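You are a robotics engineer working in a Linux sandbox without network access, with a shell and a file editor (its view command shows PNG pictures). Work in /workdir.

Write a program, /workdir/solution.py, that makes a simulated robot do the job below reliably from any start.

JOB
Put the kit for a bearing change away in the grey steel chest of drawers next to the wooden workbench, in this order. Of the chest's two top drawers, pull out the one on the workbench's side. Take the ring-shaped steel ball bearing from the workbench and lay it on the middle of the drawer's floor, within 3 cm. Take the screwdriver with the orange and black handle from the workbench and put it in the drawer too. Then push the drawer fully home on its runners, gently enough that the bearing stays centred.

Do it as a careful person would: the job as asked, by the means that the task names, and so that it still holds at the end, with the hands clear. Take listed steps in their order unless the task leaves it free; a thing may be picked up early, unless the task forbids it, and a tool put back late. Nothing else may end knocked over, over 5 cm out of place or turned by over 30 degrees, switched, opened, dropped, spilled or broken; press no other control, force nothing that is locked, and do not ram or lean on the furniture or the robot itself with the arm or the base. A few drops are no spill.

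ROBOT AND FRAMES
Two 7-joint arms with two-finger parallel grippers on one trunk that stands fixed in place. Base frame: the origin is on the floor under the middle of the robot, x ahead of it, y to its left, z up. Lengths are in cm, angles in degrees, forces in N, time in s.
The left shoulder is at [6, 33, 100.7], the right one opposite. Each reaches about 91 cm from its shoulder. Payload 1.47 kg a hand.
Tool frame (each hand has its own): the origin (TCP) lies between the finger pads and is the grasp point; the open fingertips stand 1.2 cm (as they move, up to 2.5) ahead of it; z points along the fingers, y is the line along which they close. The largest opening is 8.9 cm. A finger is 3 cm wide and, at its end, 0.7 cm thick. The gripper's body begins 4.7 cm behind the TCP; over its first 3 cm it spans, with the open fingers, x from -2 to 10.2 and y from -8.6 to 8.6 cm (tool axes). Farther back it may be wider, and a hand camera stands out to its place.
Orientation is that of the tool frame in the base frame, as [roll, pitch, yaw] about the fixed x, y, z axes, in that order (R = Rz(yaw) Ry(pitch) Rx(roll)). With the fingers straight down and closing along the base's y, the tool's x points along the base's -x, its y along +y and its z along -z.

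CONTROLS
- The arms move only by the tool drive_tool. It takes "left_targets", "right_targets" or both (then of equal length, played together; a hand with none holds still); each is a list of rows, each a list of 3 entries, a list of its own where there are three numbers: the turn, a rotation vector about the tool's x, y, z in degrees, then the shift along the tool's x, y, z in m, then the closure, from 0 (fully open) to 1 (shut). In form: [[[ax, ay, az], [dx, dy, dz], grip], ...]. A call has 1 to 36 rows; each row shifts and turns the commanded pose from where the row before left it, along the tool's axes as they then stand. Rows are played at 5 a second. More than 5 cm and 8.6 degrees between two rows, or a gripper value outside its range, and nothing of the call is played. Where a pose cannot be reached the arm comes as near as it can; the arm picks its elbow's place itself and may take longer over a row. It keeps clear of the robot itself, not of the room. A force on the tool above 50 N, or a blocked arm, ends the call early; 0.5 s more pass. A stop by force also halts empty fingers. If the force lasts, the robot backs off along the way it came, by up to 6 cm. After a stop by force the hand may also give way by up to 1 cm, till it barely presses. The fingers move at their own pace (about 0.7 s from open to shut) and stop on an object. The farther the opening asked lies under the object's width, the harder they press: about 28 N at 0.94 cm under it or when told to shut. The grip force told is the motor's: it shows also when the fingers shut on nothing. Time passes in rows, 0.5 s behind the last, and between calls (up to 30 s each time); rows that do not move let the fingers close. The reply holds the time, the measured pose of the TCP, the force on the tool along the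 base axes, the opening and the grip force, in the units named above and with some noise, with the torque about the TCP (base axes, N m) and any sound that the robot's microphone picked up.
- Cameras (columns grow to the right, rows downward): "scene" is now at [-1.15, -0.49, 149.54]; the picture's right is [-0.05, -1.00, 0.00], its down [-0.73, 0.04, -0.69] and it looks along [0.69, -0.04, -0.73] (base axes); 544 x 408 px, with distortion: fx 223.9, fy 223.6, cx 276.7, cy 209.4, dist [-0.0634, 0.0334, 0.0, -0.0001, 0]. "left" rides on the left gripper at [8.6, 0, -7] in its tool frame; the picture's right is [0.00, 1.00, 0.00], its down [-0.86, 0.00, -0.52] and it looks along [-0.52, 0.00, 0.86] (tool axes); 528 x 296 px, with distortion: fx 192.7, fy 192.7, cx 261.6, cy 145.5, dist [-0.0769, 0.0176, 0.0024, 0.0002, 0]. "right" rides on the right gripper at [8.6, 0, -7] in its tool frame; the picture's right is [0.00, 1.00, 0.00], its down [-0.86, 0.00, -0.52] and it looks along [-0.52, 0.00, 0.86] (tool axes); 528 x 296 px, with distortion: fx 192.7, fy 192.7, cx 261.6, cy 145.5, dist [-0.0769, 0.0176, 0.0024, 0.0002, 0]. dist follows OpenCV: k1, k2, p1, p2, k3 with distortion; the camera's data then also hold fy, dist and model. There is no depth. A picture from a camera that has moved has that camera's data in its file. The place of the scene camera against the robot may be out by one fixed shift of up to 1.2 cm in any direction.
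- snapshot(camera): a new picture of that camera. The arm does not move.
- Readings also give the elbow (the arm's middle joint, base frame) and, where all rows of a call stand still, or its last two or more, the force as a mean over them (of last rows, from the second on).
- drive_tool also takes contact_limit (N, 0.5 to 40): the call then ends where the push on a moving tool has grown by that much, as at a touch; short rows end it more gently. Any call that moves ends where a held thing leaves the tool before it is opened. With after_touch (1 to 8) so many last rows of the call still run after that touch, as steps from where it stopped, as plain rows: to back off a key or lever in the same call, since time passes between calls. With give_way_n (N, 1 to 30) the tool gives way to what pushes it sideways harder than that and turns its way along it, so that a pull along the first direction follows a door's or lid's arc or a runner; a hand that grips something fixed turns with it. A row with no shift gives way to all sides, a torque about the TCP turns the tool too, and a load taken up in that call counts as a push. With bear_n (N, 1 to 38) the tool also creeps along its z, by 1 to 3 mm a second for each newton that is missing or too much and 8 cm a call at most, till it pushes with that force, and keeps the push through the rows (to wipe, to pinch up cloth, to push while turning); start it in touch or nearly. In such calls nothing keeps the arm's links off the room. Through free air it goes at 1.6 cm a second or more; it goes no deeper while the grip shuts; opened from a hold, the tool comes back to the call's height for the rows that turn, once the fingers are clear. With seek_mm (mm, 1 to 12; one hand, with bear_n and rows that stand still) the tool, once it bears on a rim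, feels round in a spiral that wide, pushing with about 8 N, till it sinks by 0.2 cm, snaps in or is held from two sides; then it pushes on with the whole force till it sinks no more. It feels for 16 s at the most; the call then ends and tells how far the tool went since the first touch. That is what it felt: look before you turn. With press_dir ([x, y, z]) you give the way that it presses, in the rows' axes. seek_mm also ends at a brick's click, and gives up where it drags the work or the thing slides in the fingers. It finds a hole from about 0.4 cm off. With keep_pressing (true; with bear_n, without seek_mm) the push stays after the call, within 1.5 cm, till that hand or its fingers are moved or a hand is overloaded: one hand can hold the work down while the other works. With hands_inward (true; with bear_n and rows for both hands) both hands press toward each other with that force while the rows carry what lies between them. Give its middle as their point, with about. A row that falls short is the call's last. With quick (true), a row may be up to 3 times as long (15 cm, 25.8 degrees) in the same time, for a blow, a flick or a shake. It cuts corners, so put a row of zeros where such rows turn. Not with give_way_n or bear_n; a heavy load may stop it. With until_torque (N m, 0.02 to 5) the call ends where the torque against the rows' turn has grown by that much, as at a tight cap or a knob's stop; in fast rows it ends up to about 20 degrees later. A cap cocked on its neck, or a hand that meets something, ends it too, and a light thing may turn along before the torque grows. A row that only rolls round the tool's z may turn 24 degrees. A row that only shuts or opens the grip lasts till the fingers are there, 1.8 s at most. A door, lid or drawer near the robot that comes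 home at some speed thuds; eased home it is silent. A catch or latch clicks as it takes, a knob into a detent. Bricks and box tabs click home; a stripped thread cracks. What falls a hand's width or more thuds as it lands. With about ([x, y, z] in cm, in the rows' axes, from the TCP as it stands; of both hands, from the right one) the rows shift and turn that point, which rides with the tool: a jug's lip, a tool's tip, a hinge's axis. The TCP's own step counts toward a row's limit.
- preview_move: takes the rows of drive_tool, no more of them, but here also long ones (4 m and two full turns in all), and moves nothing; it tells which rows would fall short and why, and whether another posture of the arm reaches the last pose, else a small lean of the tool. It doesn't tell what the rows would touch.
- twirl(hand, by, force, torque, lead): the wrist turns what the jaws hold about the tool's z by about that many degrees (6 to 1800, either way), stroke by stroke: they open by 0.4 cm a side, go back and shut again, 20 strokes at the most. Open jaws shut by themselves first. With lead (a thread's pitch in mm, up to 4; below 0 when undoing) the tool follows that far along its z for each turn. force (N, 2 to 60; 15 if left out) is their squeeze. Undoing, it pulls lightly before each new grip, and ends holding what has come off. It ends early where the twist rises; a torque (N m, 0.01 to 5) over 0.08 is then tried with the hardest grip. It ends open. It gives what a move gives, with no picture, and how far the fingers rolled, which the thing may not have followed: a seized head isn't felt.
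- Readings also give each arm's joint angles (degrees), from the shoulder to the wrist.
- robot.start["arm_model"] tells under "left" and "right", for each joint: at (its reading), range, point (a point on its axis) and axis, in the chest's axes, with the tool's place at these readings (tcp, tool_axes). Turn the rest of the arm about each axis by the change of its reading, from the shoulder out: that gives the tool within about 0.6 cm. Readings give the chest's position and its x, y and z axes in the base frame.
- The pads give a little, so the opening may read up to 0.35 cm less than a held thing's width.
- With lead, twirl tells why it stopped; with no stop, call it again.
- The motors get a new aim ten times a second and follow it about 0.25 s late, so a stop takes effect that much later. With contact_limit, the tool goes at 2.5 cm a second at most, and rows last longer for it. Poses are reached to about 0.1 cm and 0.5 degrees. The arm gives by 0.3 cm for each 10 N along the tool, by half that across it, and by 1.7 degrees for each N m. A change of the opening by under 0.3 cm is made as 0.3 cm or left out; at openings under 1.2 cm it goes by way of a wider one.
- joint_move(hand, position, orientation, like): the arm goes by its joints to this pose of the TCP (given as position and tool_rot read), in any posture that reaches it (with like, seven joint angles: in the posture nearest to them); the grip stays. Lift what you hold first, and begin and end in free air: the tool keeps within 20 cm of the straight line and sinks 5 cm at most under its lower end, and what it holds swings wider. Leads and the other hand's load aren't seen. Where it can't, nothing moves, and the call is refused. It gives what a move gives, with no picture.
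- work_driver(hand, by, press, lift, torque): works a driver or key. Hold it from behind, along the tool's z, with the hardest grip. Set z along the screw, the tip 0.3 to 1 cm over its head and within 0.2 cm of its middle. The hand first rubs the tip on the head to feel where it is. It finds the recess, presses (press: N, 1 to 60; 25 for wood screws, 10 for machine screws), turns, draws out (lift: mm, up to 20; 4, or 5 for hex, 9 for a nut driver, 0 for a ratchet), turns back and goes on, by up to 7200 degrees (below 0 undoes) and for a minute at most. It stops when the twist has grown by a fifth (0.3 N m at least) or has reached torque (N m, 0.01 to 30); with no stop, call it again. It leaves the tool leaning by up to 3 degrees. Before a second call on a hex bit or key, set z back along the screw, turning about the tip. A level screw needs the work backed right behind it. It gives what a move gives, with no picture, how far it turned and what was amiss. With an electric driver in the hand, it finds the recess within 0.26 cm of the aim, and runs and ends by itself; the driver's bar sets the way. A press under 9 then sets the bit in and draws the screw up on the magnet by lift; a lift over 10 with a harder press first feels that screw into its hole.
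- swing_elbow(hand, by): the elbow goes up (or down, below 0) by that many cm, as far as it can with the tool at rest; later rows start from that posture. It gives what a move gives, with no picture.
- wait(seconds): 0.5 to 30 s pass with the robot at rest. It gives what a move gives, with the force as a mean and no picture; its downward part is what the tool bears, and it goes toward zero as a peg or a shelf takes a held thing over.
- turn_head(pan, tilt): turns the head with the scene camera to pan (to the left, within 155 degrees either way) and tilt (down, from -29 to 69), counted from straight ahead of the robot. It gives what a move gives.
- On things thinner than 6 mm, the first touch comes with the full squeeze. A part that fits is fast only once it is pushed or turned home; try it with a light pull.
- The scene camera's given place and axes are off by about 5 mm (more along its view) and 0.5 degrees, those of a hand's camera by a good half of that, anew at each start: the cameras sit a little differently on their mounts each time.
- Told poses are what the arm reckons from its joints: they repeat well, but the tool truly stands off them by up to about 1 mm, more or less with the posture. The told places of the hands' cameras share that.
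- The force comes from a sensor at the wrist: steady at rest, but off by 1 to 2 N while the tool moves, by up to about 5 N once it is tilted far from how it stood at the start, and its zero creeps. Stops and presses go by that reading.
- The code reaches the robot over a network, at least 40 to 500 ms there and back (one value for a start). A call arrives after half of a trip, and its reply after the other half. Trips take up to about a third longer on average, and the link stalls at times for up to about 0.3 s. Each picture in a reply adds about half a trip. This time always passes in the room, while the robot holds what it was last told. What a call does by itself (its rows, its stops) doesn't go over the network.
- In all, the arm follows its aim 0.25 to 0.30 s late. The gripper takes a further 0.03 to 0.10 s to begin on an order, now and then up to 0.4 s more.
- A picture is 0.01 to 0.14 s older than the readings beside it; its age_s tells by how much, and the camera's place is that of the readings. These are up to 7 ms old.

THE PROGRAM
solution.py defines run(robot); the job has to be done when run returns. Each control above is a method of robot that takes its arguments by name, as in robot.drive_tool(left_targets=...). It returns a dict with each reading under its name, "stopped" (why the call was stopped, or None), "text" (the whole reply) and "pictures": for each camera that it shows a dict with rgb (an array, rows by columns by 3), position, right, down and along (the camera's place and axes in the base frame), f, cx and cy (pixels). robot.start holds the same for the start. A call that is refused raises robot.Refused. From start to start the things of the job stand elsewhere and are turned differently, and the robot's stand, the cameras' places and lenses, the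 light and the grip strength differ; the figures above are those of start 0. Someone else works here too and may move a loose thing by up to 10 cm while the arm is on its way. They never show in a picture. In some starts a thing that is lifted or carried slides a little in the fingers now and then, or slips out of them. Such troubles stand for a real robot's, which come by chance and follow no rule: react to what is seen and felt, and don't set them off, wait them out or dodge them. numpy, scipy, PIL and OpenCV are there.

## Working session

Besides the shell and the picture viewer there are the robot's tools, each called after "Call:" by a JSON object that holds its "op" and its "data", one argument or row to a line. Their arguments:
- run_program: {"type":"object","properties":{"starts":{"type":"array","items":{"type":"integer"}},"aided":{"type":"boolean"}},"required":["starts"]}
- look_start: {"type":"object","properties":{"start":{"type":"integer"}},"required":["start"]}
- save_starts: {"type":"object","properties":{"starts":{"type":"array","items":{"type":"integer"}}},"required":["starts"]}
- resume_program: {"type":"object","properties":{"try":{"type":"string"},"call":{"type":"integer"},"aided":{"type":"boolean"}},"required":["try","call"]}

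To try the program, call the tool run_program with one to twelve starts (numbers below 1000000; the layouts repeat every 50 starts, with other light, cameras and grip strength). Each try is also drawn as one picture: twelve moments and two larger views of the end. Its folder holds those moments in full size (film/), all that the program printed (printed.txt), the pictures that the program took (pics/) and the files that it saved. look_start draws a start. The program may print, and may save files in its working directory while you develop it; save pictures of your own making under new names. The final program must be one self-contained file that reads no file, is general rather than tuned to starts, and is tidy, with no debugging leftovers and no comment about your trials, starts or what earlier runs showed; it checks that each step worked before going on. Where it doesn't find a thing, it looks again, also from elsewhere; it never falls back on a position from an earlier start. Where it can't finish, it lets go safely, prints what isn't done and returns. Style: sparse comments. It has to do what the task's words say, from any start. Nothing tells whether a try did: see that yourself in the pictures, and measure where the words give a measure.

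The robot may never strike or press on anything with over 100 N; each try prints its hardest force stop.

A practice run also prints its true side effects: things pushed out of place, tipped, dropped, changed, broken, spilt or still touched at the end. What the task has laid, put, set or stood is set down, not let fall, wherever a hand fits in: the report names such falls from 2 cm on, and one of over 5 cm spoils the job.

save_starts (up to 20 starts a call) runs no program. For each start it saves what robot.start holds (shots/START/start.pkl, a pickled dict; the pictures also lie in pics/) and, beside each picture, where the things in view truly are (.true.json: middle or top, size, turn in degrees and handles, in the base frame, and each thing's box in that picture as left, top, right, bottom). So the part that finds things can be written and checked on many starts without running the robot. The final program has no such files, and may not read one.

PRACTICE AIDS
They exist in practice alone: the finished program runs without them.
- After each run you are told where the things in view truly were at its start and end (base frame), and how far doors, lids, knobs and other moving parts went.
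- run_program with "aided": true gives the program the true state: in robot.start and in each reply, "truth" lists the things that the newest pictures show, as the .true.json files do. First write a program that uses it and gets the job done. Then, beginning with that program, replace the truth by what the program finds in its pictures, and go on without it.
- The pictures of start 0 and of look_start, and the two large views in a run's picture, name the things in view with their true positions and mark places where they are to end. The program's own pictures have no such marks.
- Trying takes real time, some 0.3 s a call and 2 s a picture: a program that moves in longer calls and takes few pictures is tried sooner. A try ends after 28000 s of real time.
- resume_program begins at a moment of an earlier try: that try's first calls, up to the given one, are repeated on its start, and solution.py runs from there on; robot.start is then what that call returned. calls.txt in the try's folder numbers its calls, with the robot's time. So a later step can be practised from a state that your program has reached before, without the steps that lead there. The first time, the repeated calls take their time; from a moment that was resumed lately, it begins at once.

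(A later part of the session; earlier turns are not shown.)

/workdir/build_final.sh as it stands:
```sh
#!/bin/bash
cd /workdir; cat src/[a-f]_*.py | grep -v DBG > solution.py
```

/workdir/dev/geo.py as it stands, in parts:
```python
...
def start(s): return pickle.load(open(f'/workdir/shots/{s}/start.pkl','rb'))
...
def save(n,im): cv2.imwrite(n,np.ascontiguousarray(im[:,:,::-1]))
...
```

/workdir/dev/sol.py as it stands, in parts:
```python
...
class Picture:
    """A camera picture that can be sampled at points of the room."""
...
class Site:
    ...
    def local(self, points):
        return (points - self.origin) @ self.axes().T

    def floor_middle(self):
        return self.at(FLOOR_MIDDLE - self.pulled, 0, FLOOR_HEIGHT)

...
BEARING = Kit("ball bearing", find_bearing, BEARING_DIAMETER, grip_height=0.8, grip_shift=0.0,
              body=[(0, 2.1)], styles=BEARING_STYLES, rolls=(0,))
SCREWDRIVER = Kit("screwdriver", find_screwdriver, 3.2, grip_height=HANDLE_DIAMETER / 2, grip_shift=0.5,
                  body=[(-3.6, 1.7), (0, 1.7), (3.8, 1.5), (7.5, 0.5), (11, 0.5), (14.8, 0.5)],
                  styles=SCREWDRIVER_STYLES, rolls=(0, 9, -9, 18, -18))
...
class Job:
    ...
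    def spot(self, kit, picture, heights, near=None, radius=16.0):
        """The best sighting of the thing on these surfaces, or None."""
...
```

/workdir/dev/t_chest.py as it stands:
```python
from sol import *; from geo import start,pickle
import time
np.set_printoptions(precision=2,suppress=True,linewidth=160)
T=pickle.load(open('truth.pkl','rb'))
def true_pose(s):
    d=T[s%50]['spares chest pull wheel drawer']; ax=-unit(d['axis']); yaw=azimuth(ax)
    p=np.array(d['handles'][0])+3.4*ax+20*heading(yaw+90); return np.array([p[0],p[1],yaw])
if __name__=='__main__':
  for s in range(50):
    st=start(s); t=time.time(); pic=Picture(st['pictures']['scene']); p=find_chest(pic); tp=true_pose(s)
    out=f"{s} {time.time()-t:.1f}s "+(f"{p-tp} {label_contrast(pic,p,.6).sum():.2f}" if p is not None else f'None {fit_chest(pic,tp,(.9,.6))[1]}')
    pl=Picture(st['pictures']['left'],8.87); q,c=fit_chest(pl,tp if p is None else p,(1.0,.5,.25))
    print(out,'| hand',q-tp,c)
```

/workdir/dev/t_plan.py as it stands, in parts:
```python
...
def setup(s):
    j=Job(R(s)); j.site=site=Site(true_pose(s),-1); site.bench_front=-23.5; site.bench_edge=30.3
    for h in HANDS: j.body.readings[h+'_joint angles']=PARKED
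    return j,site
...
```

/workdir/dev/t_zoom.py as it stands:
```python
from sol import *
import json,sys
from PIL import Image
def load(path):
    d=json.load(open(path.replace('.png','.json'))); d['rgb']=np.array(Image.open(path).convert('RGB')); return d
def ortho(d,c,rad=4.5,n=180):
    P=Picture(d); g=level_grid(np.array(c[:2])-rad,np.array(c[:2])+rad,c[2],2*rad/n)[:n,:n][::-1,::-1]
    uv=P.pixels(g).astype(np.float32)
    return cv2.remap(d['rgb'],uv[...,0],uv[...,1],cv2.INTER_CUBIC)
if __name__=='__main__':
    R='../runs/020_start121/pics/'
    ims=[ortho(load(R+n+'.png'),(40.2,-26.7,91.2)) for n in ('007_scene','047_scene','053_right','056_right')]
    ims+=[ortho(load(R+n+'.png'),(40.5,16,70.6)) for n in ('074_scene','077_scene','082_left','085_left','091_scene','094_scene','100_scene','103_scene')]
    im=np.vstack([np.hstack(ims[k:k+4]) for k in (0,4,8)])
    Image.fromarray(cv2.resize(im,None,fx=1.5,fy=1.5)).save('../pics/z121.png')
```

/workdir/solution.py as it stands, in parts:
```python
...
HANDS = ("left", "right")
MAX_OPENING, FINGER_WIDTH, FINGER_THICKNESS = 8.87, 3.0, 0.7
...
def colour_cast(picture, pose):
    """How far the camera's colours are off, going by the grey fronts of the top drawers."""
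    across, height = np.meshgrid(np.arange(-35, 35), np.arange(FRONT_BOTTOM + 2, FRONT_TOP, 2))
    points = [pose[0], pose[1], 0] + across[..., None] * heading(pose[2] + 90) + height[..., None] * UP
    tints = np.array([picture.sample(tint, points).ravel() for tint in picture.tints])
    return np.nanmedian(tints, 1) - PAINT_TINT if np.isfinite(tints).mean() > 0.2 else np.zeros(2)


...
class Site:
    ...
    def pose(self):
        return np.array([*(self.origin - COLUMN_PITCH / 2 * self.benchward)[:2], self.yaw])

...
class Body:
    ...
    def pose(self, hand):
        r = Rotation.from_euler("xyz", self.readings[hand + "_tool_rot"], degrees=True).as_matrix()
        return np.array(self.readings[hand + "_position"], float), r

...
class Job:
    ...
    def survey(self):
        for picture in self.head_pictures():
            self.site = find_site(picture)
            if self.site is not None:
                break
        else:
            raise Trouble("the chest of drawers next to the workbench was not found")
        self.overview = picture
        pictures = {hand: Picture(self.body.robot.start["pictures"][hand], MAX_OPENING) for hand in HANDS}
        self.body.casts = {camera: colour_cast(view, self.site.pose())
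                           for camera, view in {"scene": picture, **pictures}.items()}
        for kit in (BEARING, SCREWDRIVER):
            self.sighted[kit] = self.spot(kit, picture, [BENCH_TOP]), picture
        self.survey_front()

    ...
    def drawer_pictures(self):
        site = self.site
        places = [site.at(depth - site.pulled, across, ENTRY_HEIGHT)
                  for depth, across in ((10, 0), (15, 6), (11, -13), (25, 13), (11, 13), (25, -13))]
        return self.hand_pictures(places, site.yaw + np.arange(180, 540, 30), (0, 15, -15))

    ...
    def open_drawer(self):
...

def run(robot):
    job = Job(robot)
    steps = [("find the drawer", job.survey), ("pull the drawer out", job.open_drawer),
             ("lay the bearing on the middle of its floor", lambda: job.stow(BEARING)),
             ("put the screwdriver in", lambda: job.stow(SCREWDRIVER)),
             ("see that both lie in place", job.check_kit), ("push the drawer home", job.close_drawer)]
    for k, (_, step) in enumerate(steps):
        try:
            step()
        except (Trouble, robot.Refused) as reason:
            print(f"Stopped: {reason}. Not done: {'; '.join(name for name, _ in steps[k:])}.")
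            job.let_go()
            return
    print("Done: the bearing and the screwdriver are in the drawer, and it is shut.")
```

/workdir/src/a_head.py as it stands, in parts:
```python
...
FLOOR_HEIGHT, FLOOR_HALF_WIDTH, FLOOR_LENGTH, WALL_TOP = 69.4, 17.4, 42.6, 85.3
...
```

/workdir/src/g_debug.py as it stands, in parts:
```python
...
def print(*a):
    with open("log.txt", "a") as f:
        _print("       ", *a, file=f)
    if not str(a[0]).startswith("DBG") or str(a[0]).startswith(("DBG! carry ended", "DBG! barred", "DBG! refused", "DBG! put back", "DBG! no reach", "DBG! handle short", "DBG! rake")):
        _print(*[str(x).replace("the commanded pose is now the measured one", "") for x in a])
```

```bash
cd /workdir/dev && export OMP_NUM_THREADS=1 OPENBLAS_NUM_THREADS=1 && python - <<'EOF'
from t_plan import *
from t_zoom import load
from PIL import Image
np.set_printoptions(precision=2,suppress=True)
rows=[]
for s,pulled,names in ((1009,31.39,('119_right','124_right')),(313,26.27,('171_left','186_right')),(320,31.12,('159_right','165_right')),(314,31.65,('130_scene','133_left'))):
    j,site=setup(s%50); site.pulled=pulled; row=[]
    for n in names:
        d=load(f'../runs/035_start{s}/pics/{n}.png'); P=Picture(d,None if 'scene' in n else 6)
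        b=j.spot(BEARING,P,[FLOOR_HEIGHT]); w=j.spot(SCREWDRIVER,P,[FLOOR_HEIGHT])
        print(s,n,'bearing off',b and site.local(b.place)[:2]-site.local(site.floor_middle())[:2],'driver',w and (site.local(w.place)[:2]+[pulled,0],round(w.yaw)))
        im=d['rgb'].copy()
        if 'scene' in n: im=cv2.resize(im[130:278,150:414],(528,296),interpolation=cv2.INTER_CUBIC)
        im=cv2.resize(im,None,fx=1.3,fy=1.3,interpolation=cv2.INTER_CUBIC); cv2.putText(im,f'{s} {n}',(5,18),0,0.6,(255,255,0),2); row.append(im)
    rows.append(np.hstack(row))
Image.fromarray(np.vstack(rows)).save('../pics/z35.png')
EOF
```

```text
1009 119_right bearing off [ 0.3  -0.02] driver (array([21.13,  7.92]), -179)
1009 124_right bearing off [ 0.19 -0.01] driver (array([20.94,  7.91]), 180)
313 171_left bearing off None driver (array([9.11, 7.72]), 2)
313 186_right bearing off [0.21 0.12] driver (array([8.86, 7.65]), 2)
320 159_right bearing off [ 0.29 -0.42] driver (array([21.45,  6.82]), -175)
320 165_right bearing off [ 0.54 -0.63] driver (array([21.55,  6.68]), -176)
314 130_scene bearing off [ 2.39 -0.54] driver (array([20.48, 13.13]), 168)
314 133_left bearing off [ 0.49 -0.38] driver (array([18.94, 12.88]), 167)
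```

View /workdir/pics/z35.png

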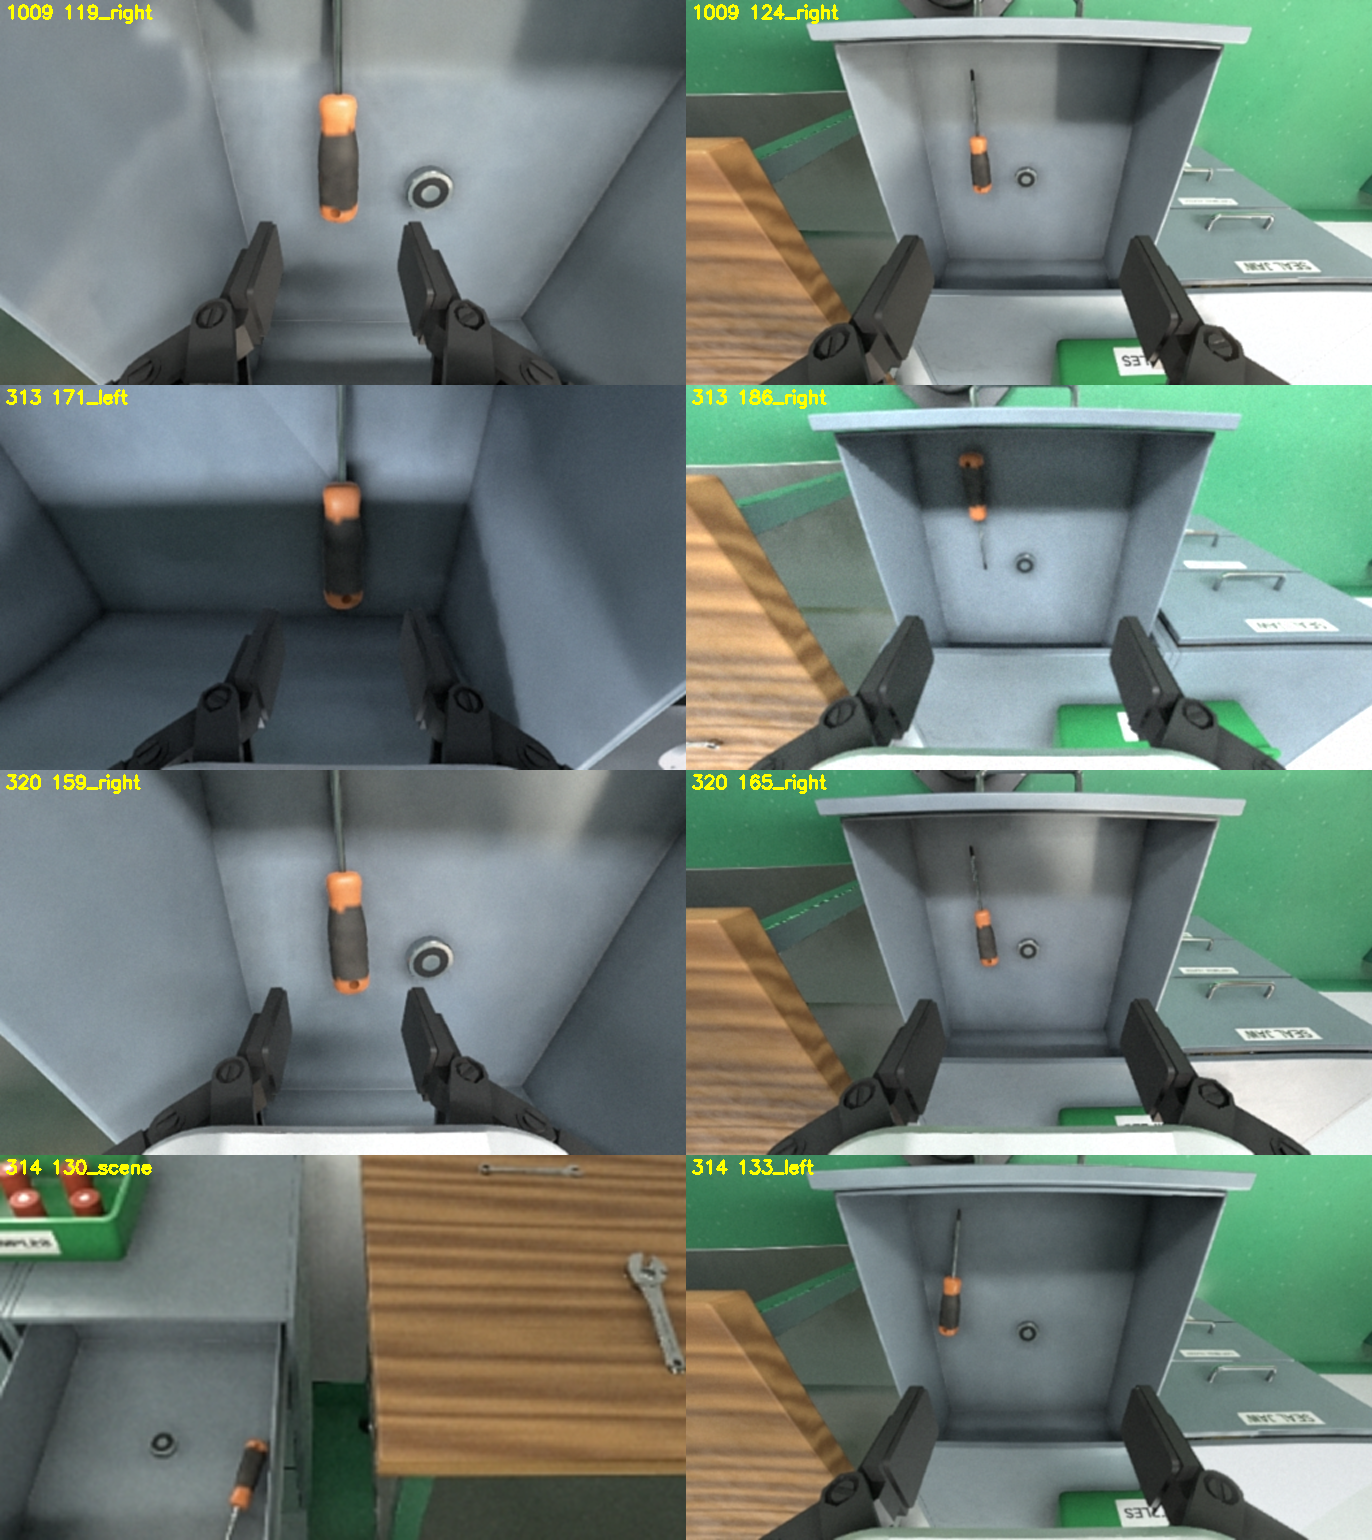

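```bash
cd /workdir && python - <<'EOF'
import pickle,numpy as np
st=pickle.load(open('shots/13/start.pkl','rb'))
def plain(v):
    if isinstance(v,dict): return {k:plain(x) for k,x in v.items()}
    return np.asarray(v).tolist() if isinstance(v,(np.ndarray,list,tuple)) else v
src=open('dev/final_v2.py').read()
src=src.replace('''        pictures = {hand: Picture(self.body.robot.start["pictures"][hand], MAX_OPENING) for hand in HANDS}
''','''        pictures = {}
''').replace('''        self.body.casts = {camera: colour_cast(view, self.site.pose())
                           for camera, view in {"scene": picture, **pictures}.items()}
''','')
src+=f'''

def run(robot):
    robot.start.setdefault("arm_model", {plain(st["arm_model"])!r})
    job = Job(robot)
    job.survey()
    job.open_drawer()
    picture = next(iter(job.drawer_pictures()))
    seen = job.spot(BEARING, picture, [FLOOR_HEIGHT])
    print("probe: bearing off the middle by", seen and (seen.place - job.site.floor_middle()).round(2))
'''
open('dev/probe.py','w').write(src); open('solution.py','w').write(src)
EOF
python -c "import ast;ast.parse(open('/workdir/solution.py').read())" && echo ok
```

```text
ok
```

Call:
{"op": "resume_program", "data": {
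  "try": "035_start313",
  "call": 180
}}

```text
start 313: the program ran to its end; ended at 387 s after 36 calls; force stops 0; side effects: none; picture: runs/036_start313/film.png
truly, at the start (base frame, cm): spares chest pull wheel drawer middle [64.9, 25.0, 75.2], slid to 0.0 (shut 0.0, open 33.7); ball bearing middle [53.9, -10.5, 90.6], turned -74.0 degrees; cross screwdriver middle [46.8, -29.0, 91.5], turned -48.0 degrees
truly, at the end (base frame, cm): spares chest pull wheel drawer middle [38.7, 25.0, 75.2], slid to 26.23 (shut 0.0, open 33.7); ball bearing middle [47.3, 24.9, 70.0], turned -60.0 degrees; spares chest pull wheel drawer tray top [46.8, 25.0, 69.4], turned -90.0 degrees; cross screwdriver middle [38.4, 17.2, 70.9], turned 0.0 degrees; pull wheel middle [69.0, 36.0, 91.4], turned -90.0 degrees; adjustable spanner middle [41.4, -50.0, 90.8], turned -5.0 degrees
truly, parts that move: spares chest pull wheel drawer slides from 0 (shut) to 337 (open) mm: 0 at the start, 0 to 262.7 on the way, 262.3 at the end; spares chest relay drawer slides from 0 (shut) to 337 (open) mm: 0 at the start, 0 to 0 on the way, 0 at the end; spares chest coding foil reel drawer slides from 0 (shut) to 337 (open) mm: 0 at the start, 0 to 0 on the way, 0 at the end; spares chest seal jaw drawer slides from 0 (shut) to 337 (open) mm: 0 at the start, 0 to 0 on the way, 0 at the end
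probe: bearing off the middle by [ 0.53 -0.03  0.  ]
```

Call:
{"op": "resume_program", "data": {
  "try": "035_start320",
  "call": 159
}}

```text
start 320: the program ran to its end; ended at 402 s after 37 calls; force stops 0; side effects: none; picture: runs/037_start320/film.png
truly, at the start (base frame, cm): spares chest pull wheel drawer middle [69.9, 20.0, 75.2], slid to 0.0 (shut 0.0, open 33.7); ball bearing middle [58.9, -30.5, 90.6], turned -104.0 degrees; cross screwdriver middle [68.9, -40.6, 91.5], turned 92.0 degrees; pull wheel middle [74.0, 31.0, 91.4], turned -90.0 degrees
truly, at the end (base frame, cm): spares chest pull wheel drawer middle [38.5, 20.0, 75.2], slid to 31.39 (shut 0.0, open 33.7); ball bearing middle [47.0, 20.0, 70.0], turned -88.0 degrees; spares chest pull wheel drawer tray top [46.6, 20.0, 69.4], turned -90.0 degrees; cross screwdriver middle [39.2, 12.2, 70.9], turned -176.0 degrees; pull wheel middle [74.0, 31.0, 91.4], turned -90.0 degrees
truly, parts that move: spares chest pull wheel drawer slides from 0 (shut) to 337 (open) mm: 0 at the start, 0 to 313.9 on the way, 313.9 at the end; spares chest relay drawer slides from 0 (shut) to 337 (open) mm: 0 at the start, 0 to 0 on the way, 0 at the end; spares chest coding foil reel drawer slides from 0 (shut) to 337 (open) mm: 0 at the start, 0 to 0 on the way, 0 at the end; spares chest seal jaw drawer slides from 0 (shut) to 337 (open) mm: 0 at the start, 0 to 0 on the way, 0 at the end
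probe: bearing off the middle by [-0.62 -0.02  0.  ]
```

Call:
{"op": "resume_program", "data": {
  "try": "035_start1009",
  "call": 125
}}

```text
start 1009: the program ran to its end; ended at 272 s after 37 calls; force stops 0; side effects: none; picture: runs/038_start1009/film.png
truly, at the start (base frame, cm): spares chest pull wheel drawer middle [69.9, 25.0, 75.2], slid to 0.0 (shut 0.0, open 33.7); ball bearing middle [50.6, -18.1, 90.6], turned 107.0 degrees; cross screwdriver middle [70.8, -21.2, 91.5], turned 95.0 degrees; adjustable spanner middle [55.0, -40.4, 90.8], turned -5.0 degrees; pull wheel middle [74.0, 36.0, 91.4], turned -90.0 degrees
truly, at the end (base frame, cm): spares chest pull wheel drawer middle [38.4, 25.0, 75.2], slid to 31.51 (shut 0.0, open 33.7); ball bearing middle [46.8, 24.9, 70.0], turned 107.0 degrees; spares chest pull wheel drawer tray top [46.5, 25.0, 69.4], turned -90.0 degrees; cross screwdriver middle [38.8, 16.9, 70.2], turned -180.0 degrees; pull wheel middle [74.0, 36.0, 91.4], turned -90.0 degrees
truly, parts that move: spares chest pull wheel drawer slides from 0 (shut) to 337 (open) mm: 0 at the start, 0 to 315.1 on the way, 315.1 at the end; spares chest relay drawer slides from 0 (shut) to 337 (open) mm: 0 at the start, 0 to 0 on the way, 0 at the end; spares chest coding foil reel drawer slides from 0 (shut) to 337 (open) mm: 0 at the start, 0 to 0 on the way, 0 at the end
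probe: bearing off the middle by [-0.15 -0.    0.  ]
```

```bash
cd /workdir && ./build_final.sh && md5sum solution.py dev/final_v2.py runs/034_start212/solution.py runs/035_start348/solution.py && python -c "import ast;ast.parse(open('solution.py').read());print('parses')"; wc -l solution.py; grep -nE "DBG|debug|probe|truth|open\(|pickle|sleep" solution.py; echo "-- prints"; grep -n "print(" solution.py; echo "-- comments"; grep -nE "#" solution.py | grep -v -- "# --"; echo "-- slips"; for d in runs/034_* runs/035_*; do n=$(grep -c "slipped out" $d/printed.txt); [ $n -gt 0 ] && echo -n "${d#*start}:$n "; done; echo; cat runs/034_*/printed.txt runs/035_*/printed.txt | grep -c "slipped out"
```

```text
63d7dbf2c16110fbfa26d3e782804a35  solution.py
63d7dbf2c16110fbfa26d3e782804a35  dev/final_v2.py
63d7dbf2c16110fbfa26d3e782804a35  runs/034_start212/solution.py
63d7dbf2c16110fbfa26d3e782804a35  runs/035_start348/solution.py
parses
1579 solution.py
-- prints
1461:            print(f"The {kit.name} slipped out of the fingers; looking for it.")
1516:                print(f"The {kit.name} slipped into its place and cannot be taken up again.")
1576:            print(f"Stopped: {reason}. Not done: {'; '.join(name for name, _ in steps[k:])}.")
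1579:    print("Done: the bearing and the screwdriver are in the drawer, and it is shut.")
-- comments
16:# The robot
22:# The chest. Depths count from the face of the shut drawers.
30:PAINT_TINT = (-0.16, -0.15)  # warmth and redness of its grey
32:# The workbench and the kit
111:# Spheres round the links of the right arm: (link, place in its frame, radius)
356:# `place` lies on the surface, under the ring or the handle. An upright ring stands on its edge, facing `yaw`.
388:    if yaw is None:  # from close above, the polished hub mirrors the dark gripper
435:    # Seen at a slant the two look alike, so it takes a clear lead for the bearing to count as upright.
476:    # In glare the orange pales to the colour of the wood, but is then the lighter of the two.
606:            [(10, far, CHEST_TOP), (CHEST_DEPTH, 0, CHEST_TOP + 9)],  # what stands on the chest
612:            [(CHEST_DEPTH, -200, 0), (200, 200, 300)]], float)  # the wall
658:# What stays the same between taking a thing and putting it down; `shift` is toward the fingers' lower corner.
689:# Leaning back, the camera would look straight down on the polished faces. The last grips fit in beside a wall.
704:Plan = namedtuple("Plan", "score hand planner route first last tag")  # first, last: the postures at the route's ends
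731:        # Fingers and held things may touch the surface under them.
1055:                body.take_posture(hand, PARKED, stride=12)  # the elbow too, so that it is out of the other arm's way
1112:                # Until the bar has been felt, err on the side on which the fingers have more room.
1165:        shut.pulled = 0.0  # the drawer travels with the hand, so it is no obstacle
1234:            # Some reach is kept in hand, so that the bar can be taken again for closing.
1373:                seen = seen._replace(yaw=seen.yaw + 180)  # too little of the shaft shows from so near
-- slips
204:1 236:1 240:1 308:3 313:2 314:2 323:3 335:2 337:3 348:1 
19
```

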